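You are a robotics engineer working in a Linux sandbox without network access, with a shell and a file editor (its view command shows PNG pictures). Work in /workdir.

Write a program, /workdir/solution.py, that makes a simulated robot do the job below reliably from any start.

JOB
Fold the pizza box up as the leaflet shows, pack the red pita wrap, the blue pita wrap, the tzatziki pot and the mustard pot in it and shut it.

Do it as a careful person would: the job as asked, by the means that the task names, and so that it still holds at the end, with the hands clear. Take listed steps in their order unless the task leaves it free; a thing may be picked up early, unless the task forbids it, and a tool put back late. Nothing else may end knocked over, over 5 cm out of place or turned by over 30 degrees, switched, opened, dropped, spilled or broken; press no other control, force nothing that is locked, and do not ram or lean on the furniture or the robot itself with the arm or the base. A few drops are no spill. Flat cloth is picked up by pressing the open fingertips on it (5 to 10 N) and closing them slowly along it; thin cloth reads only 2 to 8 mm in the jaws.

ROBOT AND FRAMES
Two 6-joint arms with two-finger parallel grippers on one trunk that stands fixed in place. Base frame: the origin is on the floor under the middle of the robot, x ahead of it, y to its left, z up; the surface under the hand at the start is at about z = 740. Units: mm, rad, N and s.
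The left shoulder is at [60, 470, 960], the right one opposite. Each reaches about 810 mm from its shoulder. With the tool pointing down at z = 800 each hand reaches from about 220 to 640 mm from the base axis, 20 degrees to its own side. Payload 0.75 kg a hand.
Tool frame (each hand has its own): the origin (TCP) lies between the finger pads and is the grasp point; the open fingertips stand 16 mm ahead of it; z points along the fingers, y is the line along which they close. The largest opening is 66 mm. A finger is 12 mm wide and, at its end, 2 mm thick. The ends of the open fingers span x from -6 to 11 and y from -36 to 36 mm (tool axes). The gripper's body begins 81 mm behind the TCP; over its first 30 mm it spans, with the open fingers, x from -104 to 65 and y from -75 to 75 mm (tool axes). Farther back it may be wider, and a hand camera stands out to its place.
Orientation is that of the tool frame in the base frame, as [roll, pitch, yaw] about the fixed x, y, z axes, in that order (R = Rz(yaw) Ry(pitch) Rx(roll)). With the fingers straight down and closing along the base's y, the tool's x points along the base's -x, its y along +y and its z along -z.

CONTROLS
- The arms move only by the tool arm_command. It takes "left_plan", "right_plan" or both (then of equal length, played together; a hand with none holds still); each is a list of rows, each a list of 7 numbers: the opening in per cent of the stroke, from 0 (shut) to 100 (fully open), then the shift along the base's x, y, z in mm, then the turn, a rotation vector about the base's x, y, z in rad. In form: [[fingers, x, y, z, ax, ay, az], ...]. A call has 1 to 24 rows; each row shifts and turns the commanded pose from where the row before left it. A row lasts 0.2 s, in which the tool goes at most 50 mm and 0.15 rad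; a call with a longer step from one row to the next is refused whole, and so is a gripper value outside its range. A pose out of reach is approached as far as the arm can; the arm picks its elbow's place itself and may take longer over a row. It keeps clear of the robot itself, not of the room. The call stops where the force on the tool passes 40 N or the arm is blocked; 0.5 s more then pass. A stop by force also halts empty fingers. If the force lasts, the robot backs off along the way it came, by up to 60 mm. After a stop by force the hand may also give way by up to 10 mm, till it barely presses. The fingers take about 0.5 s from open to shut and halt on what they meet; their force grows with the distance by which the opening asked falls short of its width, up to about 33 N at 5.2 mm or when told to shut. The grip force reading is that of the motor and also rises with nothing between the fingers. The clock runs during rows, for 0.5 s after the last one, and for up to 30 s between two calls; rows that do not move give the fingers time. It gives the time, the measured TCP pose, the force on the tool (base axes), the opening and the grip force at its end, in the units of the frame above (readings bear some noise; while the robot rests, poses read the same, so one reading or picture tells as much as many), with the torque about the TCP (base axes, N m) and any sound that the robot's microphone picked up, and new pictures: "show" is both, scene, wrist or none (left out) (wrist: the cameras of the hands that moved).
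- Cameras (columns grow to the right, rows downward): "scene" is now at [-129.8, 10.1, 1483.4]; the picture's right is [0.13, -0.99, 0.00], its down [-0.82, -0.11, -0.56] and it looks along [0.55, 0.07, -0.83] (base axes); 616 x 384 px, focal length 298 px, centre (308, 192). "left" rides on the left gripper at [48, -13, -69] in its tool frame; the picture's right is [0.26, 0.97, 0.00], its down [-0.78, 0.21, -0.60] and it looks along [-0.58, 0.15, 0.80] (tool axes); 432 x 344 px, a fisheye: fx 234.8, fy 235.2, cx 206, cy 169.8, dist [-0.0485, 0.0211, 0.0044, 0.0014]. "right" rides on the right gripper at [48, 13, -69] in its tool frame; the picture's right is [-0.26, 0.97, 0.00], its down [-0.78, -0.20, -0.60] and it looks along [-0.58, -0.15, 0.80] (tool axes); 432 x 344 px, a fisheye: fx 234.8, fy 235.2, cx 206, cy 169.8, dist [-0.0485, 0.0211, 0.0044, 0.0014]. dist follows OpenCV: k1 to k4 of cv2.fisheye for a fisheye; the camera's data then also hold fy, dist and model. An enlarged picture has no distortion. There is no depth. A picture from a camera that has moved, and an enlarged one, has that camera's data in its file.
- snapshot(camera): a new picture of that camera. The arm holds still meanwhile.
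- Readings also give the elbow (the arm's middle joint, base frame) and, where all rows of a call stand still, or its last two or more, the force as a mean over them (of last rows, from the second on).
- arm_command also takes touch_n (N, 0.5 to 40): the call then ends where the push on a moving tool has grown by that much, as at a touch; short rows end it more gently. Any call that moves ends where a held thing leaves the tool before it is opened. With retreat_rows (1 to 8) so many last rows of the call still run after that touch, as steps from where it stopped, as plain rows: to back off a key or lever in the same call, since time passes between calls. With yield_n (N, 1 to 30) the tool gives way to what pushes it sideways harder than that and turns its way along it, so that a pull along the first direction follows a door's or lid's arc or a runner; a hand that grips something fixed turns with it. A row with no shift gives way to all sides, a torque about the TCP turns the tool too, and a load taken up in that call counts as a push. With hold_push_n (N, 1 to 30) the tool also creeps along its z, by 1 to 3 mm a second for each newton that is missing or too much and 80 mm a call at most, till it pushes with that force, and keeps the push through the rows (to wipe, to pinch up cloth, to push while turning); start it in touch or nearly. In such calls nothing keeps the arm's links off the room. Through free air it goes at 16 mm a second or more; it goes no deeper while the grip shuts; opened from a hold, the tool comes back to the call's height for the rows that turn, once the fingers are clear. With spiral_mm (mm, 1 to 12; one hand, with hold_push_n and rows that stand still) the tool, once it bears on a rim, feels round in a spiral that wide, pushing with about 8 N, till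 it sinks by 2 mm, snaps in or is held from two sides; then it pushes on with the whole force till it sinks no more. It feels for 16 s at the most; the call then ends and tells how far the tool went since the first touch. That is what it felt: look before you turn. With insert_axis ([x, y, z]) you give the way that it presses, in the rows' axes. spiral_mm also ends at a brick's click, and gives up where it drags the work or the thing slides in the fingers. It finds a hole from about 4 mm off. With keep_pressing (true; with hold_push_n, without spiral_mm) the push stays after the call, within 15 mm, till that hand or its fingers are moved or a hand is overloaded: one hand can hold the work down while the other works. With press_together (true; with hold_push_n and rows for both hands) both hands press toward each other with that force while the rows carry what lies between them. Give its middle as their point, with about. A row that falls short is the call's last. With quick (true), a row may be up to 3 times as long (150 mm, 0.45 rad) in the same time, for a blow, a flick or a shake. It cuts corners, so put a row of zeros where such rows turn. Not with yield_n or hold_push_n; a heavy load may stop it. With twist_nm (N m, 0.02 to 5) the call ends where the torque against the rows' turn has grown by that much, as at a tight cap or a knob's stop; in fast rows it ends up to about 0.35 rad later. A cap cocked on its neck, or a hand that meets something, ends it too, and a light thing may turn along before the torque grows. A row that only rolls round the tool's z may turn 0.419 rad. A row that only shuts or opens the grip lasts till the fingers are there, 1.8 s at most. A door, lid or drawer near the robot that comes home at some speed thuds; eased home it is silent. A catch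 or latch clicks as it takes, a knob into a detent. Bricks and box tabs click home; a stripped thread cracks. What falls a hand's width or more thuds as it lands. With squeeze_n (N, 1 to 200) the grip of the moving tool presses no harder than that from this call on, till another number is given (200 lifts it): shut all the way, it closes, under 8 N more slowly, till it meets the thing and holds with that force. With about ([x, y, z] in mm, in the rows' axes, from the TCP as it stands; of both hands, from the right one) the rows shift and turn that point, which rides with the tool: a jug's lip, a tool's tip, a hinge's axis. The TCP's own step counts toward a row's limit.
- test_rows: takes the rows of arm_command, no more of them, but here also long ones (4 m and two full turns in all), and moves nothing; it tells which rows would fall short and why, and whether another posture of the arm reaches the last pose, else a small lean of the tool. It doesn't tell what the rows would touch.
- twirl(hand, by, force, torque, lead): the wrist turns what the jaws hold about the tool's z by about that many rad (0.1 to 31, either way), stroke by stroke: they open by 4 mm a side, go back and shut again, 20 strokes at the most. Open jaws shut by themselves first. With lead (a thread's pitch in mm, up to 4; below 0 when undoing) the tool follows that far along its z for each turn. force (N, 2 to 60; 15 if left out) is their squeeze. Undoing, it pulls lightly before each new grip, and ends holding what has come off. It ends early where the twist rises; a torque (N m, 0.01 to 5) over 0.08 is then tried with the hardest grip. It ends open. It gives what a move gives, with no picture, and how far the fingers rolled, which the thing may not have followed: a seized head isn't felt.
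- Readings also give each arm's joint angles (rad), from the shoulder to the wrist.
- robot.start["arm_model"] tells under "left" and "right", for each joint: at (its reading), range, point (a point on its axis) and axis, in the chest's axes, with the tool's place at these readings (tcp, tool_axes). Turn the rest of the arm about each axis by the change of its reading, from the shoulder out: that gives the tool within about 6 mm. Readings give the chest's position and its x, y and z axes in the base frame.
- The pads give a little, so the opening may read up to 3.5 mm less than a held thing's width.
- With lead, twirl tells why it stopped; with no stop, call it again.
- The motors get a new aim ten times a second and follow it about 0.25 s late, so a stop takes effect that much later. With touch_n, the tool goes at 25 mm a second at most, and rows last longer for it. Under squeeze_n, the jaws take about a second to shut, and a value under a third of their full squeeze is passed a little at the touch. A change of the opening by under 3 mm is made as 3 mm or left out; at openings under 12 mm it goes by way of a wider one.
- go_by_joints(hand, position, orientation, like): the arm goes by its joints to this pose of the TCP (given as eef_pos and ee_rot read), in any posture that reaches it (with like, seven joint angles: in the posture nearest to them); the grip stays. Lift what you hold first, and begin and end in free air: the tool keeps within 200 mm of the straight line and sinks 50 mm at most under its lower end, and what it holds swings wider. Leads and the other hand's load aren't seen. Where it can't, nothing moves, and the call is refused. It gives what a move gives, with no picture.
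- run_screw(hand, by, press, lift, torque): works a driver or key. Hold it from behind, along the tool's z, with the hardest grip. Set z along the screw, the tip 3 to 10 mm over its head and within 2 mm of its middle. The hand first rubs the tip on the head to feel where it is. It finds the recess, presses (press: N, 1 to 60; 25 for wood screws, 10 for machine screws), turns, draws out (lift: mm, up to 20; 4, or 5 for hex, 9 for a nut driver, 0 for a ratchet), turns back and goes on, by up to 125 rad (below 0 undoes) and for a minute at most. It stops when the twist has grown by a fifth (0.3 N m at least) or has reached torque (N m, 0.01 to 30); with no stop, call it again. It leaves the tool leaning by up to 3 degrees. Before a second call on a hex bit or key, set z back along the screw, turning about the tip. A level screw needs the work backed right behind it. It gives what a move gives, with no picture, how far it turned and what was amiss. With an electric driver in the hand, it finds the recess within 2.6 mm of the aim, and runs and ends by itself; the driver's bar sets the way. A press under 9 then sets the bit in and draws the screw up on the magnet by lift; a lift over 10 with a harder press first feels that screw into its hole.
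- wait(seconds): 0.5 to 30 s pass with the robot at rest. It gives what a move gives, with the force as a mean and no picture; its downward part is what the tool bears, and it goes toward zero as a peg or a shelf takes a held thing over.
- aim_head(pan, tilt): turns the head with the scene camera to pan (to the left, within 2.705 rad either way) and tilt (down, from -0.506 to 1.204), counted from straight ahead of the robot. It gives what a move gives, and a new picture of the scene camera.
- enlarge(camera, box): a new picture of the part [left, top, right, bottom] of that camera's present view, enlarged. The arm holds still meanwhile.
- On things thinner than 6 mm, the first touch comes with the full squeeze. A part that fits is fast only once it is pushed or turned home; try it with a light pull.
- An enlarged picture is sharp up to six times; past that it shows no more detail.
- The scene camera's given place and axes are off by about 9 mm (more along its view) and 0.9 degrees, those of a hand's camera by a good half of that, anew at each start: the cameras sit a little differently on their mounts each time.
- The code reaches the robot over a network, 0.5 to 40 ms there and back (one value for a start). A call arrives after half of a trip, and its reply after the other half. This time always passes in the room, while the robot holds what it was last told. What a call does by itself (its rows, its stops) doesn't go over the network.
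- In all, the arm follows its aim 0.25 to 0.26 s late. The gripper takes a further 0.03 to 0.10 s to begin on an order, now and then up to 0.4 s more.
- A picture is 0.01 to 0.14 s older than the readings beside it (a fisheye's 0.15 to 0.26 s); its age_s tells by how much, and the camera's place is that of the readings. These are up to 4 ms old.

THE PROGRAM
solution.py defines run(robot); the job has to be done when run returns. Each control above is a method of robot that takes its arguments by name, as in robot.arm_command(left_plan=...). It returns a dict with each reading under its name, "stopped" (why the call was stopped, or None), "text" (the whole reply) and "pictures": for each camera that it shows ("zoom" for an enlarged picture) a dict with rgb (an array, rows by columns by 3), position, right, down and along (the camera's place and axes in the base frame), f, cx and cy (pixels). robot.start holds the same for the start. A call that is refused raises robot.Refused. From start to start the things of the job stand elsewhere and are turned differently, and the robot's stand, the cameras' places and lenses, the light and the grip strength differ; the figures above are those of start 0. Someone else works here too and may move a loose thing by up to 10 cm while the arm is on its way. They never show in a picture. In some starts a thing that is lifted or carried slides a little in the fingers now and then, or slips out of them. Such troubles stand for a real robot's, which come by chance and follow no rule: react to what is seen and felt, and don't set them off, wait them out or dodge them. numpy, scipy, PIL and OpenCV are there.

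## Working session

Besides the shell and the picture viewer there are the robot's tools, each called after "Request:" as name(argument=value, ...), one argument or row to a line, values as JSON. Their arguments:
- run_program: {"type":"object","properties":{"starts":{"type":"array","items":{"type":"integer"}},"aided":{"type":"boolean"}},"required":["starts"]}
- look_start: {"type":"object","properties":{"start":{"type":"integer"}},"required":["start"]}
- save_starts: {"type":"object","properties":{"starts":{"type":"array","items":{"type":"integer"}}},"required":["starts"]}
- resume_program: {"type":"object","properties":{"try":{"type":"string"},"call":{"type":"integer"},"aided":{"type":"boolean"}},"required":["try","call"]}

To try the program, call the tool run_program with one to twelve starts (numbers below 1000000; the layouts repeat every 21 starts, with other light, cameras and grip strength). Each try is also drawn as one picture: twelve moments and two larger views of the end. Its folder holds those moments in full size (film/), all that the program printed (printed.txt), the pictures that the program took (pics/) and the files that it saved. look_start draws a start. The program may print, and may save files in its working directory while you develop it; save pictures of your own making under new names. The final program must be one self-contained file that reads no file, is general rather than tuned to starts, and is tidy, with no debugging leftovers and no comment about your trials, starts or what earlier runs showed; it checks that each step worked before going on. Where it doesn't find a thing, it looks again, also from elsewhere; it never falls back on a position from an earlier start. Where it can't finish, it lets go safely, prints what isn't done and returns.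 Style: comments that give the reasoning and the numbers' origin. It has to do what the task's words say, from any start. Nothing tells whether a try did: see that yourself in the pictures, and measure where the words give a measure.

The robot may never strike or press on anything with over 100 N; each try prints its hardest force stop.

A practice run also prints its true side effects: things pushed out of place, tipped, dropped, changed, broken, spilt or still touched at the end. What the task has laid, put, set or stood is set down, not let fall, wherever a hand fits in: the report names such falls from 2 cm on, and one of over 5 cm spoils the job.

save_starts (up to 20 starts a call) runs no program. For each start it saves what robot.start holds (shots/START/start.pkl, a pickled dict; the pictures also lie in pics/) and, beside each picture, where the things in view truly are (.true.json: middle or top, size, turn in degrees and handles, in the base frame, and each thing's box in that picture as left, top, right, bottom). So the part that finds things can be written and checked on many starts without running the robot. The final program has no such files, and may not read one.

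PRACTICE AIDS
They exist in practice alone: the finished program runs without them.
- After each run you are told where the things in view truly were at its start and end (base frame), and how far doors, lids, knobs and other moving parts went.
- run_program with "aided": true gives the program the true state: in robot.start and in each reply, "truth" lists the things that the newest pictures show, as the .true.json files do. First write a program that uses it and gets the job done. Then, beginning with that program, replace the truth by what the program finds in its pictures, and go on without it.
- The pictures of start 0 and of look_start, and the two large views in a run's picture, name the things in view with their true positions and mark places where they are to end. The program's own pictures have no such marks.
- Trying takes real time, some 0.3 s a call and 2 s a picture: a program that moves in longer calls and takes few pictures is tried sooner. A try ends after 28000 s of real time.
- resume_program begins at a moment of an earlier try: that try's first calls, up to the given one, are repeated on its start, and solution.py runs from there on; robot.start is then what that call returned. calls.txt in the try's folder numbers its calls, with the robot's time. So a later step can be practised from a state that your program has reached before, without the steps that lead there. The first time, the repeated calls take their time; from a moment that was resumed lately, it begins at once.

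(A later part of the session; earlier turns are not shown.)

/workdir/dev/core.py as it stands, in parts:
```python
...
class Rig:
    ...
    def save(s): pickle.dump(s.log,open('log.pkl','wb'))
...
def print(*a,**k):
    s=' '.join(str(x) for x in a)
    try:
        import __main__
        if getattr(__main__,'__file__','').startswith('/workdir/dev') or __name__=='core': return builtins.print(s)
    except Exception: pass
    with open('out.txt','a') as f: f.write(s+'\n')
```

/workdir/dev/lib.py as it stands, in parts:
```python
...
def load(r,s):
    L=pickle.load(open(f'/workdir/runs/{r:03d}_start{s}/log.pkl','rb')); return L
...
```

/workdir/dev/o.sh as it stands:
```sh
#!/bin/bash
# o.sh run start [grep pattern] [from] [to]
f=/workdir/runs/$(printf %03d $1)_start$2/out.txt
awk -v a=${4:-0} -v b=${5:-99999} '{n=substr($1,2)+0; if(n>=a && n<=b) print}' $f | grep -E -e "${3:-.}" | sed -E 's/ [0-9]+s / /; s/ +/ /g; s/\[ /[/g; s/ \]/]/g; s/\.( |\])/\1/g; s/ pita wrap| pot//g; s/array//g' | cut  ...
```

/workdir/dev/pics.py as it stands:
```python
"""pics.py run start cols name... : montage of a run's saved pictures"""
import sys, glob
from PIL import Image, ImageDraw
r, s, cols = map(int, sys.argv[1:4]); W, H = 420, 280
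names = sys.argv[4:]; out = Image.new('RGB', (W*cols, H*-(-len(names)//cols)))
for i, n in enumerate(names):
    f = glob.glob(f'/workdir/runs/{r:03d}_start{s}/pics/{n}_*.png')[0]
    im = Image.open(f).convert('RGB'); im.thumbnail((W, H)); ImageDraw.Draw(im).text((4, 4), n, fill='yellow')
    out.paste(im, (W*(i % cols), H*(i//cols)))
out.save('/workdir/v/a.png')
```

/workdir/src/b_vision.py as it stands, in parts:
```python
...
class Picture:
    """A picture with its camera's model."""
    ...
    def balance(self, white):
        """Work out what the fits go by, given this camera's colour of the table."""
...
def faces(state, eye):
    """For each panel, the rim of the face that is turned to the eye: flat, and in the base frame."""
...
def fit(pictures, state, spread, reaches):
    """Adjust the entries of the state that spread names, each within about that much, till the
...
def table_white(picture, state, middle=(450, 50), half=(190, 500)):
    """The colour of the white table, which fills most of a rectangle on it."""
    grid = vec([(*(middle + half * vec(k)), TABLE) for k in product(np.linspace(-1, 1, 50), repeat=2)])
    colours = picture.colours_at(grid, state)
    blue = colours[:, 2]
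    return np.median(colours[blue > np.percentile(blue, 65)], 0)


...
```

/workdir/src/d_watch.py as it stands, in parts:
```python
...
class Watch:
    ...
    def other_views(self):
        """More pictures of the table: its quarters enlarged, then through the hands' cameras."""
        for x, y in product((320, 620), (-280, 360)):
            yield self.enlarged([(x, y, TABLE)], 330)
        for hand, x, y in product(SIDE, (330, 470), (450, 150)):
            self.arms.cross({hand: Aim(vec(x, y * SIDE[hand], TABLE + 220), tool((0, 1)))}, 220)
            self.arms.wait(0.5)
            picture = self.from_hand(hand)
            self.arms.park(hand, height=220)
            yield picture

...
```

View /workdir/v/a.png

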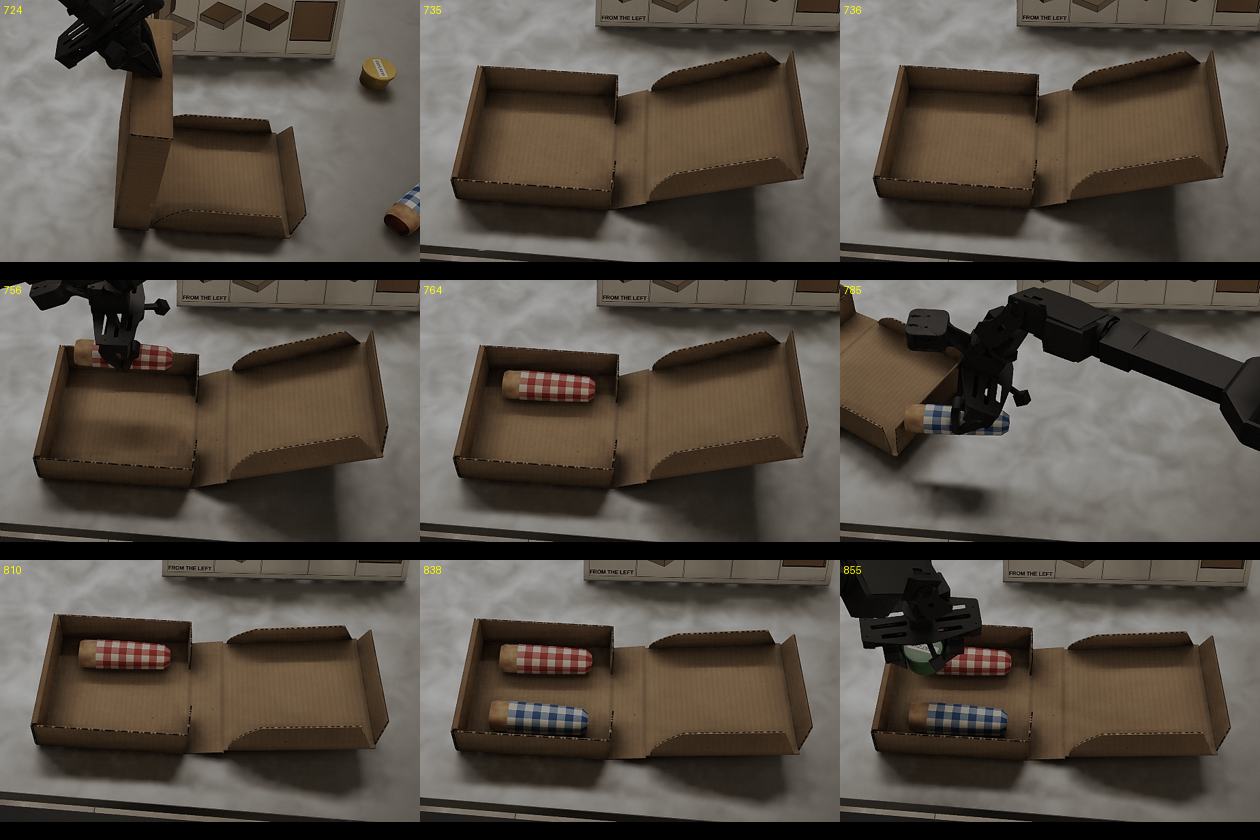

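```bash
cd /workdir; python dev/pics.py 93 116 3 769 772 783 785 786 787 790 796 798 803 810 811; sed -n 1,225p src/f_carry.py; sed -n '725,790p' runs/093_start116/calls.txt | tr '\n' ';' | sed 's/ s arm_command/a/g; s/ s enlarge/E/g'
```

```text
# ------------------------------------------------------------------------------ carrying

# The gripper's body, its camera bracket and the wrist as boxes in tool axes: low and high corners.
HAND_BOXES = vec([(-30, -75, -100), (-112, -25, -138), (-32, -32, -230)],
                 [(30, 75, -60), (65, 25, -66), (32, 32, -100)])


def hand_clearance(aim, points):
    """About how near the hand, with its two wedge-shaped fingers, comes to any of the points."""
    local = (points - aim.p) @ aim.R
    body = np.maximum(HAND_BOXES[0] - local[:, None], local[:, None] - HAND_BOXES[1]).max(2).min(1)
    x, y, back = np.abs(local[:, 0] - 2), np.abs(local[:, 1]) - aim.gap / 2, 16 - local[:, 2]
    fingers = np.max([x - 5 - 0.3 * back, -y, y - 2 - 0.39 * back, -back, back - 76], 0)
    return max(np.minimum(body, fingers).min(initial=50), 0)


def whole(name):
    """Points all over a thing, its bread included."""
    return np.vstack([WRAP * (k, 1, 1) for k in (1, 0.5, -0.5, -1)])[::3] if THINGS[name].shape is WRAP else POT[::2]


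# Where each thing goes in the box, as (X, Y, yaw): on the side that its hand reaches best, with
# 25 mm to the walls for the fingers and, later, for the wings and the flap.
SPOTS = {'red pita wrap': (53, 0, 90), 'blue pita wrap': (-53, -2, 90),
         'tzatziki pot': (0, 40, 0), 'mustard pot': (2, -54, 0)}


CARRYING_HEIGHT = 62     # of the TCP: low, so that a thing that slips out falls little
SQUEEZE = 6              # bread keeps a dent from 7 N on, and the pots are thin-walled

# A way to carry a thing: the hand, its lean, and the heading of its jaws at either end.
Grip = namedtuple('Grip', 'score hand lean taking putting')

# A thing in a hand, the aim at which it can be put down, its points in tool axes, and what
# fit_held made of it when the jaws had just shut.
Load = namedtuple('Load', 'name hand down points at_first')


def opening(roll):
    """Rolled jaws open less, so that the lower finger need not go below the table."""
    return 56 if roll else STROKE


def grip_at(place, heading, lean, gap, rise=0):
    """The aim for a thing at a place. The hand leans by (tilt, roll): about the line along which
    the jaws close, and about the thing's length. The lower fingertip stays off the table."""
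    R = turn(UP, heading) @ turn(EY, lean[1]) @ tool((1, 0), (0, 1), lean[0])
    back = max(4, (16 * -R[2, 2] + 30 * abs(R[2, 1]) - 15.5) / -R[2, 2])
    return Aim(vec(*place[:2], TABLE + 17 + rise) - back * R[:, 2], R, gap)


def laying(down, swing, slide):
    """The aims that put a wrap down where the aim down would, had it not slipped in the fingers. One
    that hangs is stood on its low end, 64 mm from its middle, and laid over from there: pushed
    straight down it would jam. The end is made to slide a little, so that it clears the box's wall."""
    closing, last = down.R[:, 1], down.p - down.R[:, 2] * max(slide, 0)
    lever = UP * 19 - np.sign(swing) * 64 * unit(np.cross(closing, UP))
    return [Aim(last + (turn(closing, angle) @ lever - lever) * (0.75, 0.75, 1), down.R, 0)
            for angle in np.linspace(swing, 0, 1 + int(abs(swing) / 8 + 0.99))]


class Carrier(Bench):
    """Finds the wraps and pots and carries them."""

    def __init__(self, robot):
        super().__init__(robot)
        self.places = {}        # (x, y, yaw) of each thing
        # A wrap that has begun to slip may go on: 15 mm lower it leaves the fingertips or strikes the box's wall.
        self.bearable_hang = dict.fromkeys(THINGS, 5)

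    def find(self, name, overview):
        """Find a thing in a picture of the whole table, or else from elsewhere, and look at it closely."""
        for picture in chain([overview], self.watch.other_views()):
            near = spot_thing(picture, self.state, name)
            if near is not None:
                close = self.watch.enlarged([(*near, TABLE + 20)], 110) if picture.camera == 'scene' else picture
                place, share = fit_thing(close, self.state, name, near, range(15, 360, 45))
                note(self.arms, ' find', name, place, f'{share:.2f}', truth_of(name, place))  #D
                if share > 0.25:
                    self.places[name] = place
                    return
        raise Setback(f'the {name} is not to be seen')

    def obstacles(self, but):
        points = [face[1][face[1][:, 2] > TABLE + 5] for face in faces(self.state, UP).values()]
        return np.vstack(points + [put_at(whole(name), place) for name, place in self.places.items() if name != but])

    def plan_grip(self, name, start, target):
        """How best to take a thing at one place and set it down at another: the hand as upright as
        the arm allows, with room all round. None if there is no way."""
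        wrap, obstacles = THINGS[name].shape is WRAP, self.obstacles(name)

        def best(hand, lean, place, gap, least_room):
            options = []
            for heading in place[2] + (vec(90, 270) if wrap else np.arange(0, 360, 15)):
                aim = grip_at(place, heading, lean, gap)
                free = min(slack(hand, vec(*aim.p[:2], z), aim.R) for z in (aim.p[2], TABLE + 105))
                platform, leaflet = surroundings(aim.p, aim.R)
                room = hand_clearance(aim, obstacles) if free > 0.05 and platform > 0 else -1
                if room >= least_room:
                    ease = 400 * min(free, 0.1) + 10 * min(free, 0.5) + 8 * min(room, 6) + min(room, 25)
                    options.append((ease + min(leaflet, 0), heading))
            return max(options, default=None)

        plans = []
        for hand, tilt, roll in product(SIDE, range(-45, 46, 5), range(-20, 21, 5) if wrap else [0]):
            take = best(hand, (tilt, roll), start, opening(roll), 0)
            put = take and best(hand, (tilt, roll), target, 48 if wrap else 58, 1.5)
            if put:
                plans.append(Grip(take[0] + put[0] - abs(tilt) - 8 * abs(roll), hand, (tilt, roll), take[1], put[1]))
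        return max(plans, default=None)

    def take(self, name, target):
        """Pick a thing up in a grip that suits the target, and give that grip."""
        arms, wrap = self.arms, THINGS[name].shape is WRAP
        for _ in range(3):
            planned_for, grip = self.places[name], self.plan_grip(name, self.places[name], target)
            if grip is None:
                raise Setback(f'no hand can carry the {name} there')
            # From just above it, the hand's own camera tells best where it is now.
            hand, gap = grip.hand, opening(grip.lean[1])
            hover = grip_at(planned_for, grip.taking, grip.lean, gap, 60)
            arms.cross({hand: hover}, 100, self.obstacles(name))
            arms.go(hand, hover, Aim(), Aim())
            picture = self.watch.from_hand(hand)
            if not self.in_box(name):
                picture.balance(table_white(picture, self.state, planned_for[:2], (100, 100)))
            place, share = fit_thing(picture, self.state, name, planned_for[:2], planned_for[2:])
            note(arms, ' wrist', name, hand, grip.lean, float(grip.score), place - planned_for, f'{share:.2f}', truth_of(name, place))  #D
            if share < 0.4:
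                raise Setback(f'the {name} is not under the hand')
            self.places[name] = place
            twist = (place[2] - planned_for[2] + 90) % 180 - 90 if wrap else 0
            if norm(place[:2] - planned_for[:2]) < 18 and abs(twist) < 12:
                break
        else:
            raise Setback(f'the {name} does not stay where it was seen')
        self.pick_up(name, hand, grip_at(place, grip.taking + twist, grip.lean, gap))
        return grip

    def pick_up(self, name, hand, down):
        """Far from the blank, on which it was calibrated, a hand may be 10 mm off in height. Too high,
        it only nips the thing; standing on the table, its fingers do not close under so light a
        squeeze. So it feels for the table first, and grips 4 mm above it."""
        arms, points = self.arms, (put_at(THINGS[name].shape, self.places[name]) - down.p) @ down.R
        arms.descend({hand: down._replace(p=down.p + UP * 24)})
        # On a steady way down, the joints' friction changes the force by 2 N at the most.
        in_air = arms.reply[hand + '_wrist_force'][2]
        for depth in range(0, 13, 3):
            arms.go(hand, Aim(down.p - UP * depth), step=6)
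            if arms.reply[hand + '_wrist_force'][2] > in_air + 4:
                break
        note(arms, ' felt', arms.pose(hand)[0] - down.p, arms.reply[hand + '_wrist_force'])  #D
        down = down._replace(p=vec(*down.p[:2], arms.pose(hand)[0][2] + 4))
        arms.go(hand, Aim(down.p + UP * 4), down, step=4)
        arms.carried = Load(name, hand, down, points, 0)
        arms.go(hand, *[Aim(gap=0)] * 9, squeeze_n=SQUEEZE)
        self.check_grip(name, hand)
        arms.carried = arms.carried._replace(at_first=self.slip())
        arms.lift(hand, 38)
        self.check_grip(name, hand)
        if self.hang() > self.bearable_hang[name]:
            self.bearable_hang[name] += 3       # should it never hold better, it has to go as it is
            raise Setback(f'the {name} has slipped in the fingers')

    def slip(self):
        """The swing and the slide of a wrap since the jaws shut on it. As a difference of two fits
        they are good to about 5 degrees and 3 mm. A pot hangs by its lid's rim and does neither."""
        name, hand, _, points, at_first = self.arms.carried
        if THINGS[name].shape is not WRAP:
            return np.zeros(2)
        slip = fit_held(self.watch.from_hand(hand), self.state, name, points, *self.arms.pose(hand)) - at_first
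        note(self.arms, ' slip', slip, held_truth(self.arms, name, hand))  #D
        return slip

    def hang(self):
        """How much lower than it should a thing hangs in the hand."""
        down = self.arms.carried.down
        return max(aim.p[2] for aim in laying(down, *self.slip())) - down.p[2]

    def check_grip(self, name, hand):
        """A wrap reads 37 mm in the jaws, or 29 if it lay on its side, and a pot 49."""
        note(self.arms, ' grip', self.arms.gap(hand), self.arms.lag(hand))  #D
        if not 25 < self.arms.gap(hand) < 58:
            self.arms.carried = None
            raise Setback(f'the {name} is not in the hand')

    def carry(self, name, target, floor):
        """Carry a thing to target(), a place on the table (floor 0) or on the box's floor."""
        arms, planned_for = self.arms, target()
        grip = self.take(name, planned_for)
        hand = grip.hand
        arms.cross({hand: grip_at(planned_for, grip.putting, grip.lean, 0)}, CARRYING_HEIGHT, self.obstacles(name))
        self.check_grip(name, hand)
        extra = max(self.hang() - 15, 0)
        arms.lift(hand, extra)
        if floor:
            self.watch.look()
        place = target()
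        down = grip_at(place, grip.putting + place[2] - planned_for[2], grip.lean, 0, floor)
        arms.go(hand, down._replace(p=vec(*down.p[:2], arms.aim[hand].p[2])))
        arms.descend({hand: down._replace(p=down.p + UP * (30 + extra))})
        self.check_grip(name, hand)
        arms.carried = arms.carried._replace(down=down)
        self.set_down()
        self.places[name] = place
        arms.park(hand, height=85, obstacles=self.obstacles(None))

    def set_down(self):
        """Put what a hand holds down where it was last safe to, and open the jaws just clear of it."""
        (name, hand, down, *_), arms = self.arms.carried, self.arms
        if norm((down.p - arms.aim[hand].p)[:2]) > 20:
            arms.cross({hand: down._replace(gap=0)}, CARRYING_HEIGHT, self.obstacles(name))
        path = laying(down, *self.slip())
        arms.go(hand, Aim(vec(*path[0].p[:2], max(path[0].p[2], arms.aim[hand].p[2]))), *path, step=8)
        arms.carried = None
        arms.go(hand, *[Aim(gap=arms.gap(hand) + 9)] * 3, Aim(down.p + UP * 60), step=10, squeeze_n=200)

    def recover(self):
        arms = self.arms
        if arms.carried:
            # Jaws that have lost their load shut only slowly.
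            arms.go(arms.carried.hand, *[Aim(gap=0)] * 3, squeeze_n=SQUEEZE)
725 1310.0E;726 1310.1E;727 1310.4E;728 1311.7a;729 1315.7a;730 1315.7 s snapshot;731 1317.5a;732 1320.1a;733 1322.2a;734 1327.4a;735 1327.5E;736 1331.2a;737 1331.2E;738 1332.7a;739 1334.0a;740 1335.8a;741 1338.1a;742 1338.2E;743 1343.7a;744 1349.0a;745 1354.3a;746 1357.7a;747 1360.0a;748 1362.8a;749 1362.8E;750 1363.0E;751 1363.1E;752 1366.6a;753 1367.8a;754 1367.8 s snapshot;755 1369.2a;756 1370.6a;757 1372.0a;758 1372.7a;759 1373.5a;760 1374.9a;761 1379.0a;762 1379.1 s snapshot;763 1380.7a;764 1380.8 s snapshot;765 1385.2a;766 1385.2 s snapshot;767 1386.3a;768 1386.3E;769 1387.2a;770 1388.5a;771 1389.9a;772 1389.9 s snapshot;773 1391.7a;774 1394.2a;775 1399.4a;776 1399.4E;777 1399.6E;778 1399.7E;779 1399.9E;780 1400.0E;781 1400.1E;782 1403.9a;783 1405.1a;784 1405.1 s snapshot;785 1406.5a;786 1407.9a;787 1409.2a;788 1410.4a;789 1414.0a;790 1416.0a;
```

View /workdir/v/a.png

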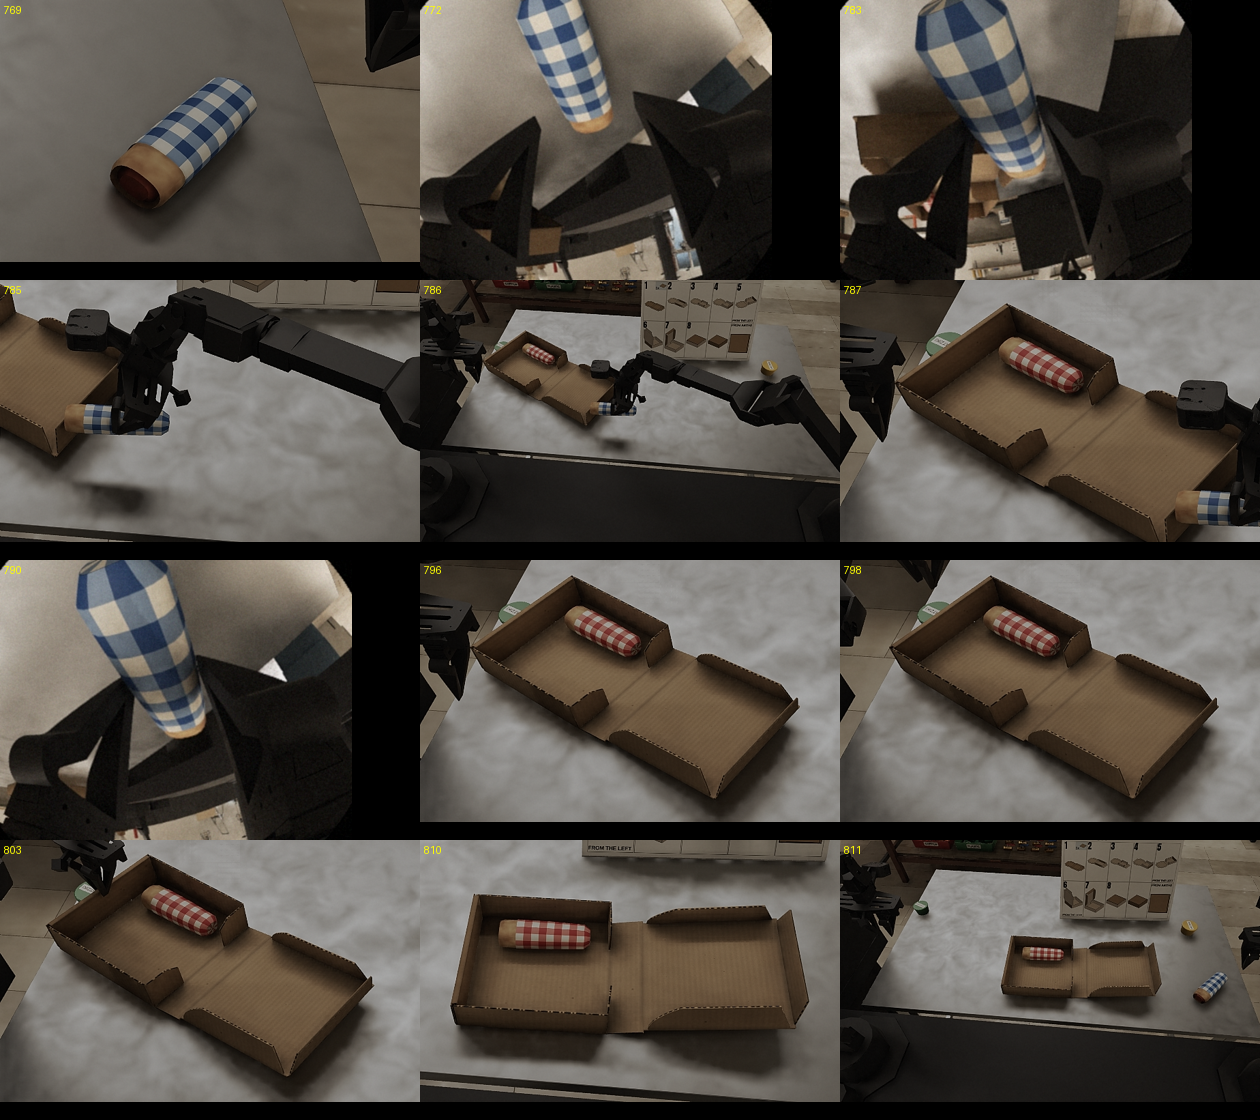

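```bash
cd /workdir; bash dev/o.sh 94 116 . 700 790 | cut -c1-190; ls dev
```

```text
#701 wrist red left (0, 0) 184.4 [-11.4 -4 0.4] 0.70 err [-7.8 0.2] 1 z=757.0 tilt=0
#706 felt [-1.8 0.3 -4.2] [-2.4, -0.2, 8.7]
#708 grip 37.6 [1.7 0.3 0.6]
#709 slip [-4 11.1] in=[-8.5 2.1 3.2] tilt=0 z=[740.0, 774.0]
#710 grip 37.6 [3.4 -0 1.8]
#711 slip [1.3 -6.7] in=[-9.2 1.8 2.9] tilt=0 z=[776.0, 811.0]
#712 grip 37.6 [3 -2.8 1.4]
#713 slip [-0.5 -6.2] in=[-1.5 6.6 1.9] tilt=1 z=[812.0, 847.0]
#715 look [412.8 84.5 -1.4] q=0.86 [-3.2 -1.5 -0.4]
#718 grip 37.6 [0.2 0.1 0.4]
#719 slip [0 -5.6] in=[-1.9 6.5 1.8] tilt=1 z=[773.0, 810.0]
#723 look [413.2 84.6 -1.4] q=0.92 [-2.8 -1.4 -0.4]
#725 find red [470.8 82 88.5] 0.54 err [0.8 -0] -1 z=760.0 tilt=0
#725 == pack the blue
#726 look [413.5 84.7 -1.3] q=0.91 [-2.5 -1.3 -0.3]
#728 find blue [396.3 -470.6 134.2] 0.61 err [1.3 -10.6] 0 z=757.0 tilt=0
#731 wrist blue right (20, 0) 158.4 [-6.9 9.7 0.3] 0.71 err [-5.7 -0.8] 0 z=757.0 tilt=0
#736 felt [-2.5 1.2 -5.2] [-7.6, -0.3, 10.3]
#738 grip 37.8 [1.1 -0 1.7]
#739 slip [-12.9 6.3] in=[-3 5.4 -0.2] tilt=0 z=[740.0, 774.0]
#740 grip 37.8 [1.8 0.7 1.6]
#741 slip [0.6 -0.2] in=[-2.3 5.7 0.2] tilt=0 z=[778.0, 812.0]
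#742 grip 37.8 [0.4 4.2 1.6]
#743 slip [0.6 1.1] in=[1.7 6 3.5] tilt=0 z=[811.0, 846.0]
#745 look [413 85.7 -0.8] q=0.90 [-3 -0.3 0.2]
#748 grip 37.8 [0.8 0.9 0.2]
#749 slip [0.1 0.7] in=[0.6 5.8 4.2] tilt=1 z=[773.0, 808.0]
#753 look [413.5 84.8 -1.2] q=0.93 [-2.5 -1.2 -0.2]
#755 find blue [362.2 82.8 88.7] 0.59 err [-0.8 -0.2] -0 z=760.0 tilt=0
#755 == pack the tzatziki
#756 look [413.3 84.7 -1.3] q=0.91 [-2.7 -1.3 -0.3]
#758 find tzatziki [573.1 431.7 -3.2] 0.82 err [-4.9 0.7] 0 z=756.0 tilt=0
#761 wrist tzatziki left (0, 0) 218.9 [0.2 -1.6 9.2] 0.77 err [-4.7 -0.9] 0 z=756.0 tilt=0
#766 felt [-1.7 -0.4 -3.7] [-4.6, 0.3, 7.6]
#768 grip 48.6 [3.2 -1.5 3.1]
#769 grip 48.6 [3.2 -1.4 2.6]
#770 grip 48.5 [3.3 -3.2 1.8]
#772 look [412.2 84.2 -1] q=0.95 [-3.8 -1.8 0]
#775 landed ('left', ([3.1, -2.2, 4]))
#775 grip 48.5 [3.1 -2.2 4]
#780 look [413.2 84.7 -1.4] q=0.91 [-2.8 -1.3 -0.4]
#782 find tzatziki [415.7 123.1 7.6] 0.70 err [-3.3 -0.9] 0 z=759.0 tilt=0
#782 == pack the mustard
#783 look [413.3 84.6 -1.3] q=0.91 [-2.7 -1.4 -0.3]
#785 find mustard [643.3 -443.1 5.2] 0.82 err [-7.7 -2.1] 0 z=756.0 tilt=0
#788 wrist mustard right (-25, 0) 158.7 [0.9 -1.5 -2.9] 0.73 err [-6.8 -3.6] 0 z=756.0 tilt=0
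#790 landed ('right', ([1.9, -0.2, 1.7]))
an1.py
box.py
cal.pkl
cal1.py
calls.py
carve.py
coll.py
core.py
e1.py
e10.py
e2.py
e3.py
e4.py
e5.py
e6.py
e7.py
e8.py
e9.py
ed.py
err.py
evw.py
evw2.py
f1.py
final.sh
final_088.py
final_093.py
fing.py
fit0.py
fr.py
fr2.py
fr3.py
held.py
heldset.py
id1.py
id2.py
id3.py
j.py
last.sh
lay.pkl
lay.py
lf.py
lib.py
mk.sh
mock.py
mock2.py
mockall.sh
mont.py
montage.py
o.sh
off.py
old_pry.py
ov.py
pics.py
qm.py
rect.py
refit.py
region.py
res.sh
see.py
seq.py
slip89.pkl
slipdata.py
stiff.py
stops.py
sw.sh
t1.py
tp.py
tr.py
vox.npz
x_slip.py
x_swing.py
```

```bash
cd /workdir; cat > dev/clr.py <<'E'
"""clr.py run start call : the path of a cross against the lid's top"""
import sys, pickle, numpy as np
sys.path.insert(0, '/workdir'); import solution as S
L = pickle.load(open(f'/workdir/runs/{int(sys.argv[1]):03d}_start{sys.argv[2]}/log.pkl', 'rb')); n = int(sys.argv[3])
e = L[n-1]; st = e['state']; print({k: round(float(st[k]),1) for k in ('back wall','lid','lid flap','x','y','yaw')})
for k in range(n-12, n+6):
    t = {x['name']: x for x in L[k]['r'].get('truth') or []}
    if 'pizza box back wall' in t: print(k, [(m[10:], x.get('now')) for m, x in t.items() if m[10:] in ('back wall','lid','lid flap')], t['pizza box'].get('tilt'))
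F = S.faces(st, S.UP); P = F['lid flap'][1]; print('flap top', P[P[:,2].argmax()].round(), 'ymin', P[:,1].min().round())
hand = [k for k in e['kw'] if k.endswith('_plan')][0][:-5]
p = np.array(L[n-2]['r'][hand+'_eef_pos'])
print(p, e['t']-L[n-2]['t'])
for r in e['kw'][hand+'_plan']:
    p = p + r[1:4]; print(p.round(), np.round(r[4:],2))
E
python dev/clr.py 94 116 742
```

```text
{'back wall': 21.4, 'lid': 0.6, 'lid flap': 69.8, 'x': 413.5, 'y': 84.7, 'yaw': -1.3}
731 [('lid flap', 72.5), ('lid', -1.8), ('back wall', 23.8)] 0
732 [('lid flap', 72.5), ('lid', -1.8), ('back wall', 23.8)] 0
733 [('lid flap', 72.5), ('lid', -1.8), ('back wall', 23.8)] 0
734 [('lid flap', 72.5), ('lid', -1.8), ('back wall', 23.8)] 0
735 [('lid flap', 72.5), ('lid', -1.8), ('back wall', 23.8)] 0
736 [('lid flap', 72.5), ('lid', -1.8), ('back wall', 23.8)] 0
737 [('lid flap', 72.5), ('lid', -1.8), ('back wall', 23.8)] 0
738 [('lid flap', 72.5), ('lid', -1.8), ('back wall', 23.8)] 0
739 [('lid flap', 72.5), ('lid', -1.8), ('back wall', 23.8)] 0
740 [('lid flap', 72.5), ('lid', -1.8), ('back wall', 23.8)] 0
741 [('back wall', 23.8)] 0
742 [('back wall', 23.8)] 0
743 [('back wall', 23.8)] 0
744 [('back wall', 23.8)] 0
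745 [('back wall', 23.8)] 0
746 [('back wall', 23.8)] 0
747 [('back wall', 23.8)] 0
flap top [ 486. -255.  877.] ymin -256.0Traceback (most recent call last):
  File "/workdir/dev/clr.py", line 11, in <module>
    p = np.array(L[n-2]['r'][hand+'_eef_pos'])
                 ~~~~~~~~~~~^^^^^^^^^^^^^^^^^
KeyError: 'right_eef_pos'
```

```bash
cd /workdir; sed -i "s/L\[n-2\]\['r'\]\[hand/L[n-3]['r'][hand/" dev/clr.py; python dev/clr.py 94 116 742 | tail -28 | tr '\n' ';' | sed 's/ \+/ /g; s/\. / /g'
```

```text
742 [('back wall', 23.8)] 0;743 [('back wall', 23.8)] 0;744 [('back wall', 23.8)] 0;745 [('back wall', 23.8)] 0;746 [('back wall', 23.8)] 0;747 [('back wall', 23.8)] 0;flap top [ 486 -255 877.] ymin -256.0;[ 398.1 -460.3 797.5] 4.699999999999818;[ 398 -460 802.] [ 0 -0 0.];[ 393 -426 802.] [-0 0 -0.1];[ 391 -393 804.] [-0 0 -0.1];[ 391 -382 845.] [-0 -0 -0.];[ 389 -370 883.] [ 0 -0 -0.];[ 386 -359 922.] [-0 -0 -0.];[ 385 -326 911.] [-0 0 -0.1];[ 382 -294 911.] [-0 -0 -0.1];[ 380 -261 911.] [-0 -0 -0.1];[ 378 -229 912.] [-0 -0 -0.1];[ 375 -197 912.] [ 0 -0 -0.1];[ 373 -165 913.] [ 0 -0 -0.1];[ 371 -133 914.] [ 0 -0 -0.1];[ 369 -101 902.] [ 0 0 -0.1];[368 -69 892.] [ 0 0 -0.1];[366 -37 881.] [ 0 0 -0.1];[364 -5 869.] [ 0 0 -0.1];[362 27 858.] [ 0 0 -0.1];[361 59 832.] [ 0 0 -0.1];[358 90 833.] [ 0 0 -0.];
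```

```bash
cd /workdir; for r in 094_start116 094_start121 $(ls runs | grep -E '^08[2-6]_'); do f=runs/$r/out.txt; [ -f $f ] && { echo $r; grep -E ' (shut|opened|pinched|rubbed|press) |HEARD' $f | sed -E 's/ [0-9]+s / /; s/ +/ /g; s/[NF]+(side|ear)=[-0-9]+//g; s/[NF][FB]ear=[-0-9]+//g; s/(Lflap|[NF]wing)=[-0-9]+//g; s/ +/ /g' | cut -c1-130 | head -9; }; done | head -90
```

```text
094_start116
#507 shut 8.4 [ 0.1 102.9 8.6] Iwall=110 Wtop=70 Fwall=90 
#510 opened 16.1 [ -2.4 105.1 17.1] Iwall=109 Wtop=70 Fwall=90 
#512 pinched 8.6 12.3 [ -3.1 103.3 18.5] Iwall=110 Wtop=70 Fwall=90 
#514 rubbed 8.7 [ -1.1 103.1 4.4] [ 4.6 -5.1 13.1] Iwall=104 Wtop=76 Fwall=90 
#526 HEARD click, click
#527 press [ 1. 103.2 51.9] Iwall=90 Wtop=89 Fwall=89 
#810 == shut the lid
094_start121
#543 shut 8.3 [ 1.9 103.9 10.9] Iwall=110 Wtop=71 Fwall=90 
#546 opened 15.4 [ 1.1 105.6 19.8] Iwall=102 Wtop=76 Fwall=90 
#548 pinched 9.0 11.7 [ 0.8 104.2 20.4] Iwall=102 Wtop=78 Fwall=90 
#549 HEARD click, click
#550 rubbed 8.6 [ 1.7 104.1 4. ] [ 5.2 -4.2 11.3] Iwall=100 Wtop=81 Fwall=90 
#563 press [ -0.3 102.8 50.8] Iwall=90 Wtop=89 Fwall=89 
#949 == shut the lid
082_start45
083_start63
#469 shut 19.7 [ 0.7 98.8 20.4] Iwall=62 Wtop=97 Fwall=89 
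#472 opened 19.9 [-0.7 99.5 20.5] Iwall=63 Wtop=96 Fwall=89 
#474 pinched 19.9 10.8 [-0.8 99.6 20.7] Iwall=64 Wtop=96 Fwall=89 
#476 rubbed 22.7 [ 1.5 98.2 12.7] [ 0.6 -5.3 21.8] Iwall=64 Wtop=96 Fwall=89 
#505 shut 20.2 [ 3.8 98.6 19.7] Iwall=63 Wtop=96 Fwall=89 
#508 opened 20.2 [ 2.3 99.2 19.7] Iwall=64 Wtop=96 Fwall=89 
#510 pinched 20.0 10.5 [ 1.1 99.5 20.2] Iwall=64 Wtop=95 Fwall=89 
#512 rubbed 23.0 [ 4.3 98.3 12.3] [ 0.9 -5.7 21.4] Iwall=64 Wtop=95 Fwall=89 
#541 shut 20.2 [ 0.8 97.8 18.9] Iwall=65 Wtop=95 Fwall=89 
083_start64
#437 shut 19.2 [ 1.8 98.9 19.9] Iwall=64 Wtop=96 Fwall=89 
#440 opened 19.2 [-0.1 99.9 20.3] Iwall=66 Wtop=94 Fwall=89 
#442 pinched 19.6 9.3 [ -0.2 100.1 20.4] Iwall=67 Wtop=94 Fwall=89 
#444 rubbed 21.6 [ 1.7 98.7 13.2] [-0.9 -5.9 22.2] Iwall=67 Wtop=94 Fwall=89 
#473 shut 19.2 [-0. 98.9 19.6] Iwall=67 Wtop=94 Fwall=89 
#476 opened 19.0 [-0.8 99.4 20.2] Iwall=69 Wtop=92 Fwall=89 
#478 pinched 19.0 9.0 [-1.4 99.9 20.7] Iwall=71 Wtop=91 Fwall=89 
#480 rubbed 21.2 [ 0.5 98.5 12.9] [-1. -3.6 20.3] Iwall=71 Wtop=90 Fwall=89 
#509 shut 17.2 [ 4.6 99.1 19.6] Iwall=79 Wtop=85 Fwall=89 
083_start65
#426 shut 18.3 [ 4.1 97.7 22. ] Iwall=63 Wtop=96 Fwall=89 
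#429 opened 18.3 [ 2.9 98.4 22.4] Iwall=65 Wtop=95 Fwall=89 
#431 pinched 18.5 11.0 [ 2.1 98.9 22.8] Iwall=66 Wtop=94 Fwall=89 
#433 rubbed 21.6 [ 4.9 97. 13.5] [ 3.4 -6.7 21.2] Iwall=66 Wtop=94 Fwall=89 
#461 shut 17.8 [ 3.2 97.4 20.5] Iwall=72 Wtop=90 Fwall=89 
#464 opened 17.6 [ 2.2 97.9 20.6] Iwall=76 Wtop=88 Fwall=89 
#466 pinched 17.6 10.3 [ 1.9 98.1 20.9] Iwall=77 Wtop=86 Fwall=89 
#468 rubbed 19.6 [ 4. 97. 12.5] [ 1. -6.8 18.2] Iwall=78 Wtop=86 Fwall=89 
#496 shut 16.6 [ 1.2 97.9 19.7] Iwall=81 Wtop=84 Fwall=89 
083_start69
#468 shut 18.6 [ 2.1 97.6 20.7] Iwall=64 Wtop=96 Fwall=89 
#471 opened 18.6 [-0. 98.8 20.9] Iwall=66 Wtop=94 Fwall=89 
#473 pinched 19.0 10.3 [-0.5 99.1 21. ] Iwall=67 Wtop=94 Fwall=89 
#475 rubbed 21.7 [ 2.1 97.3 13. ] [ 1. -6.8 20.9] Iwall=67 Wtop=94 Fwall=89 
#504 shut 17.9 [ 0.5 97.4 18.9] Iwall=74 Wtop=89 Fwall=89 
#507 opened 17.9 [-0.2 98.2 19.3] Iwall=77 Wtop=87 Fwall=89 
#509 pinched 17.9 9.8 [-0.9 98.6 19.5] Iwall=79 Wtop=85 Fwall=89 
#511 rubbed 19.8 [ 1.1 97.4 10.8] [ 0.8 -4.8 18.6] Iwall=80 Wtop=85 Fwall=89 
#539 shut 15.2 [ 0.8 98.8 18.8] Iwall=90 Wtop=78 Fwall=89 
083_start70
#438 shut 18.9 [ 1.4 100.2 20.1] Iwall=64 Wtop=96 Fwall=89 
#441 opened 18.8 [ 1.4 100.6 20.6] Iwall=66 Wtop=94 Fwall=89 
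#443 pinched 19.1 10.5 [ 1. 100.7 20.7] Iwall=66 Wtop=94 Fwall=89 
#445 rubbed 21.0 [ 2.2 99.4 14.2] [ 0.8 -4.1 23.4] Iwall=66 Wtop=94 Fwall=89 
#474 shut 18.3 [ 4.1 99.5 19.9] Iwall=69 Wtop=92 Fwall=89 
#477 opened 18.2 [ 4. 99.9 20.3] Iwall=71 Wtop=90 Fwall=89 
#479 pinched 18.3 10.1 [ 2.8 100.4 20.6] Iwall=72 Wtop=90 Fwall=89 
#481 rubbed 19.6 [ 4.1 99.3 15.2] [-2.3 -3.6 22.3] Iwall=73 Wtop=90 Fwall=89 
#510 shut 17.9 [ 3.6 100. 20.7] Iwall=71 Wtop=91 Fwall=89 
083_start71
#448 shut 19.6 [ 1. 98.9 20.8] Iwall=62 Wtop=97 Fwall=89 
#451 opened 19.6 [ 0.7 99.2 20.9] Iwall=63 Wtop=96 Fwall=89 
#453 pinched 19.6 9.9 [ 0.2 99.3 20.9] Iwall=64 Wtop=96 Fwall=89 
#455 rubbed 22.4 [ 2.5 98. 13.3] [ 0.7 -4.9 22.6] Iwall=64 Wtop=96 Fwall=89 
#484 shut 19.6 [ 3.4 98.3 20.1] Iwall=63 Wtop=96 Fwall=89 
#487 opened 19.8 [ 2.1 98.8 20.1] Iwall=64 Wtop=96 Fwall=89 
#489 pinched 19.8 9.9 [ 1.2 99.3 20.6] Iwall=64 Wtop=95 Fwall=89 
#491 rubbed 21.8 [ 3.8 98. 14.2] [-4.7 -2.1 23.6] Iwall=65 Wtop=95 Fwall=89 
#520 shut 19.6 [ 3. 98.4 20.5] Iwall=64 Wtop=96 Fwall=89 
083_start73
#439 shut 18.7 [ 0.9 99.1 19.5] Iwall=69 Wtop=92 Fwall=89 
#442 opened 18.7 [ 0.2 99.6 19.5] Iwall=72 Wtop=90 Fwall=89 
#444 pinched 18.7 9.4 [ -1.8 100.4 19.6] Iwall=74 Wtop=89 Fwall=89 
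#446 rubbed 20.3 [ 0.7 99.7 13.9] [-0.1 -4. 24.1] Iwall=75 Wtop=88 Fwall=89 
#474 shut 16.8 [ 7.4 99.1 21. ] Iwall=79 Wtop=85 Fwall=89 
#477 opened 16.8 [ 6.9 99.4 21. ] Iwall=81 Wtop=84 Fwall=89 
#479 pinched 16.8 9.5 [ 5.9 100.1 21.3] Iwall=83 Wtop=83 Fwall=89 
#481 rubbed 17.6 [ 7.7 99.1 15.9] [-0.4 -4.8 21.2] Iwall=84 Wtop=82 Fwall=89 
#509 shut 16.0 [ 0.9 99.9 18.5] Iwall=87 Wtop=80 Fwall=89 
083_start74
#463 shut 19.0 [ 2.6 99.2 22. ] Iwall=64 Wtop=96 Fwall=89 
#466 opened 18.9 [ 2.1 99.9 22.6] Iwall=66 Wtop=94 Fwall=89 
```

```bash
cd /workdir; cat runs/093_start121/printed.txt | cut -c1-150 | head -4; ls runs/093_start121/pics | grep png | tail -22 | tr '\n' ' '; ls runs/093_start121/film
```

```text
latch the tabs: the tabs have not both clicked
latch the tabs: the tabs have not both clicked
latch the tabs: the tabs have not both clicked
latch the tabs: the tabs have not both clicked
481_zoom.png 483_zoom.png 484_zoom.png 485_zoom.png 486_zoom.png 487_zoom.png 488_zoom.png 490_zoom.png 495_zoom.png 498_zoom.png 501_zoom.png 505_zoom.png 532_zoom.png 554_zoom.png 556_zoom.png 564_zoom.png 573_zoom.png 581_zoom.png 589_zoom.png 598_zoom.png 606_zoom.png 614_zoom.png 00_0s.png
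01_37s.png
02_74s.png
03_112s.png
04_169s.png
05_239s.png
06_334s.png
07_461s.png
08_636s.png
09_747s.png
10_876s.png
11_1026s.png
```

```bash
cd /workdir; for f in runs/08[45]_*/out.txt; do echo -n "${f:5:12} "; grep -E ' (shut|opened|pinched|rubbed|press) [0-9\[]|HEARD' $f | sed -E 's/^#[0-9]+ [0-9]+s / /; s/ +/ /g; s/[NF]+(side|ear)=[-0-9]+//g; s/[NF][FB]ear=[-0-9]+//g; s/(Lflap|[NF]wing|Fwall)=[-0-9]+//g; s/Iwall=//; s/ Wtop=/\//; s/\[ */[/g; s/ +/ /g' | grep -vE 'opened|pinched' | tr '\n' ';' | cut -c1-230; echo; done | head -30; sed -n '505,560p' runs/093_start121/calls.txt | tr '\n' ';' | sed 's/ s arm_command/a/g; s/ s enlarge/E/g'
```

```text
084_start79/  shut 8.4 [4.1 104.5 13.4] 109 /71 ; HEARD click, click; rubbed 8.4 [2.1 105. 9.9] [-0.9 -0.5 19. ] 100 /80 ; press [-1.6 103.5 50. ] 89 /90 ;

085_start100  shut 9.5 [2.9 103.4 13.2] 108/70 ; HEARD click, click; rubbed 8.9 [2.1 104.6 7.1] [2.3 -1.4 14.1] 100/80 ; press [0.5 103.1 49.6] 90/89 ;

085_start103  shut 8.2 [0.5 104.6 8.7] 109/71 ; HEARD click, click; rubbed 9.0 [-2.5 104.6 4.1] [3.6 -5.1 11.3] 99/81 ; press [-1.1 102.6 52.4] 90/90 ;

085_start84/  shut 8.3 [0.1 105.8 10.5] 110/70 ; HEARD click, click; rubbed 9.0 [-2.7 106.1 2.6] [2.9 -3. 11.3] 98/82 ; press [1. 102.6 51.9] 90/90 ;

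085_start85/  shut 8.3 [2.4 103.8 11.9] 110/71 ; HEARD click, click; rubbed 8.5 [0.8 104. 12.9] [-6. 0.6 24.3] 100/81 ; press [0.3 102.9 51.3] 90/90 ;

085_start87/  shut 8.3 [2.3 103.3 10.8] 110/70 ; rubbed 9.9 [1.2 103.2 5.9] [2.6 -5.1 15. ] 109/70 ; shut 8.5 [1.8 102.5 16. ] 109/71 ; HEARD click, click; rubbed 8.6 [1.3 102.6 9.5] [0.2 -1.8 20.9] 100/80 ; press [0.6 103.5 52. ] 90/89 ;

085_start91/  shut 9.2 [4.8 103. 14. ] 109 /70 ; HEARD click, click; rubbed 8.8 [3.7 104. 11.2] [-0.1 -2.6 20.5] 99 /81 ; press [-0.4 103.3 49.3] 89 /90 ;

085_start92/  shut 18.3 [2.7 99.2 11.3] 84 /82 ; HEARD click, click; rubbed 8.8 [2.2 104.1 7.8] [1.6 -0.5 16.2] 99 /81 ; press [-0. 104. 50.6] 90 /89 ;

085_start94/  shut 8.4 [0.4 102.4 11.2] 110/70 ; HEARD click, click; rubbed 9.1 [-2. 103.1 3.5] [0.8 -3.3 11.5] 100/80 ; press [-0.2 102. 52.4] 91/88 ;

085_start97/  shut 8.4 [0. 100.6 10.4] 109/71 ; HEARD click, click; rubbed 8.7 [-1.6 101.7 6.4] [1.9 -5.3 15.2] 100/80 ; press [-1.4 103.4 51.9] 92/87 ;

085_start98/  shut 8.2 [1.1 103.8 10.9] 110/71 ; HEARD click, click; rubbed 8.8 [0.2 104.2 8.7] [-0.3 -2.7 20.1] 99/81 ; press [0.2 103.6 52. ] 89/90 ;

085_start99/  shut 8.3 [5.2 101.6 13.5] 109/71 ; HEARD click, click; rubbed 8.6 [2.4 101.8 9. ] [-1.3 -2.8 17. ] 100/80 ; press [0. 101.8 51.5] 91/89 ;

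505 894.5a;506 897.0a;507 899.2a;508 903.5a;509 904.5a;510 908.8a;511 908.9E;512 910.3a;513 911.7a;514 914.2a;515 916.4a;516 920.8a;517 921.7a;518 926.1a;519 926.1E;520 927.5a;521 928.9a;522 931.5a;523 933.6a;524 938.0a;525 938.9a;526 943.3a;527 943.3E;528 944.7a;529 946.1a;530 948.6a;531 950.8a;532 955.1a;533 956.1a;534 960.5a;535 960.5E;536 961.9a;537 963.3a;538 965.8a;539 968.0a;540 972.4a;541 973.3a;542 977.7a;543 977.7E;544 979.1a;545 980.5a;546 983.0a;547 985.2a;548 989.6a;549 990.5a;550 994.9a;551 994.9E;552 996.4a;553 997.7a;554 1000.3a;555 1002.4a;556 1006.8a;557 1007.7a;558 1012.1a;559 1012.1E;560 1013.5a;
```

```bash
cd /workdir; python - <<'E'
from PIL import Image
a=[Image.open(f'runs/093_start121/pics/{n}_zoom.png').convert('RGB') for n in (554,614)]
print(a[0].size)
W,H=a[0].size
out=Image.new('RGB',(1200,700))
for i,im in enumerate(a):
    c=im.crop((0,int(H*0.15),int(W*0.45),int(H*0.95))); c=c.resize((600,int(600*c.size[1]/c.size[0])),Image.LANCZOS); out.paste(c.point(lambda v:min(255,v*1.6)),(600*i,0))
out.save('v/a.png')
E
```

```text
(616, 384)
```

View /workdir/v/a.png

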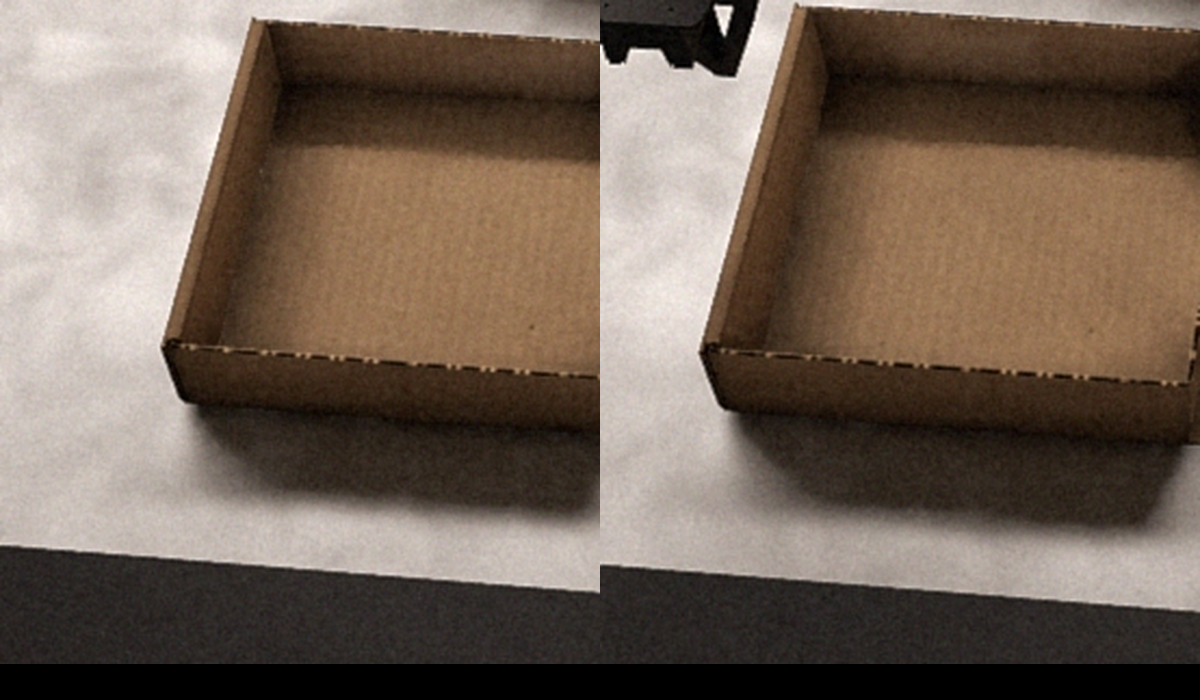

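```bash
cd /workdir; cat > dev/lidfit.py <<'E'
import sys, pickle, json, numpy as np
from PIL import Image
sys.path.insert(0, '/workdir'); import solution as S
L = pickle.load(open('/workdir/runs/094_start116/log.pkl', 'rb')); st = dict(L[725]['state'])
for n in (735, 736, 756, 764, 765, 766):
    d = json.load(open(f'/workdir/runs/093_start116/pics/{n}_zoom.json')); d['rgb'] = np.array(Image.open(f'/workdir/runs/093_start116/pics/{n}_zoom.png').convert('RGB'))
    try:
        P = S.Picture('scene', d); P = P.balance(S.table_white(P, st))
        for guess in (21, 28):
            s, q = S.fit([P], dict(st, **{'back wall': guess}), {'x': 8, 'y': 8, 'yaw': 2, 'back wall': 6, 'lid': 3, 'lid flap': 5}, (16, 10, 6, 4, 3, 3))
            F = S.faces(s, S.UP)['lid flap'][1]
            print(n, guess, {k: round(float(s[k]),1) for k in ('back wall','lid','lid flap','x','y','yaw')}, np.round(q,2), F[:,2].max().round())
    except Exception as e: print(n, repr(e), list(d))
E
python dev/lidfit.py
```

```text
735 21 {'back wall': 21.9, 'lid': 1.7, 'lid flap': 65.0, 'x': 413.1, 'y': 96.5, 'yaw': 0.1} [0.9] 883.0
735 28 {'back wall': 22.7, 'lid': 0.9, 'lid flap': 65.0, 'x': 413.0, 'y': 96.5, 'yaw': -0.0} [0.9] 884.0
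736 21 {'back wall': 21.7, 'lid': 2.4, 'lid flap': 65.2, 'x': 414.0, 'y': 96.0, 'yaw': -0.3} [0.9] 885.0
736 28 {'back wall': 22.5, 'lid': 1.7, 'lid flap': 65.2, 'x': 413.9, 'y': 95.9, 'yaw': -0.4} [0.9] 886.0
756 21 {'back wall': 22.3, 'lid': 1.4, 'lid flap': 64.8, 'x': 412.4, 'y': 96.7, 'yaw': 0.1} [0.8] 884.0
756 28 {'back wall': 22.7, 'lid': 1.0, 'lid flap': 64.9, 'x': 412.4, 'y': 96.7, 'yaw': 0.1} [0.8] 884.0
764 21 {'back wall': 20.4, 'lid': 3.1, 'lid flap': 65.4, 'x': 414.0, 'y': 96.5, 'yaw': 0.0} [0.9] 882.0
764 28 {'back wall': 21.9, 'lid': 2.2, 'lid flap': 65.2, 'x': 414.0, 'y': 96.2, 'yaw': -0.3} [0.9] 885.0
765 21 {'back wall': 22.3, 'lid': 1.4, 'lid flap': 64.3, 'x': 413.4, 'y': 97.6, 'yaw': 0.0} [1.] 884.0
765 28 {'back wall': 23.0, 'lid': 0.7, 'lid flap': 64.2, 'x': 413.3, 'y': 97.5, 'yaw': -0.1} [1.] 885.0
766 21 {'back wall': 25.0, 'lid': 0.4, 'lid flap': 69.8, 'x': 414.0, 'y': 85.0, 'yaw': 0.2} [0.8] 891.0
766 28 {'back wall': 25.8, 'lid': 0.4, 'lid flap': 69.8, 'x': 414.0, 'y': 84.7, 'yaw': 0.2} [0.8] 894.0
```

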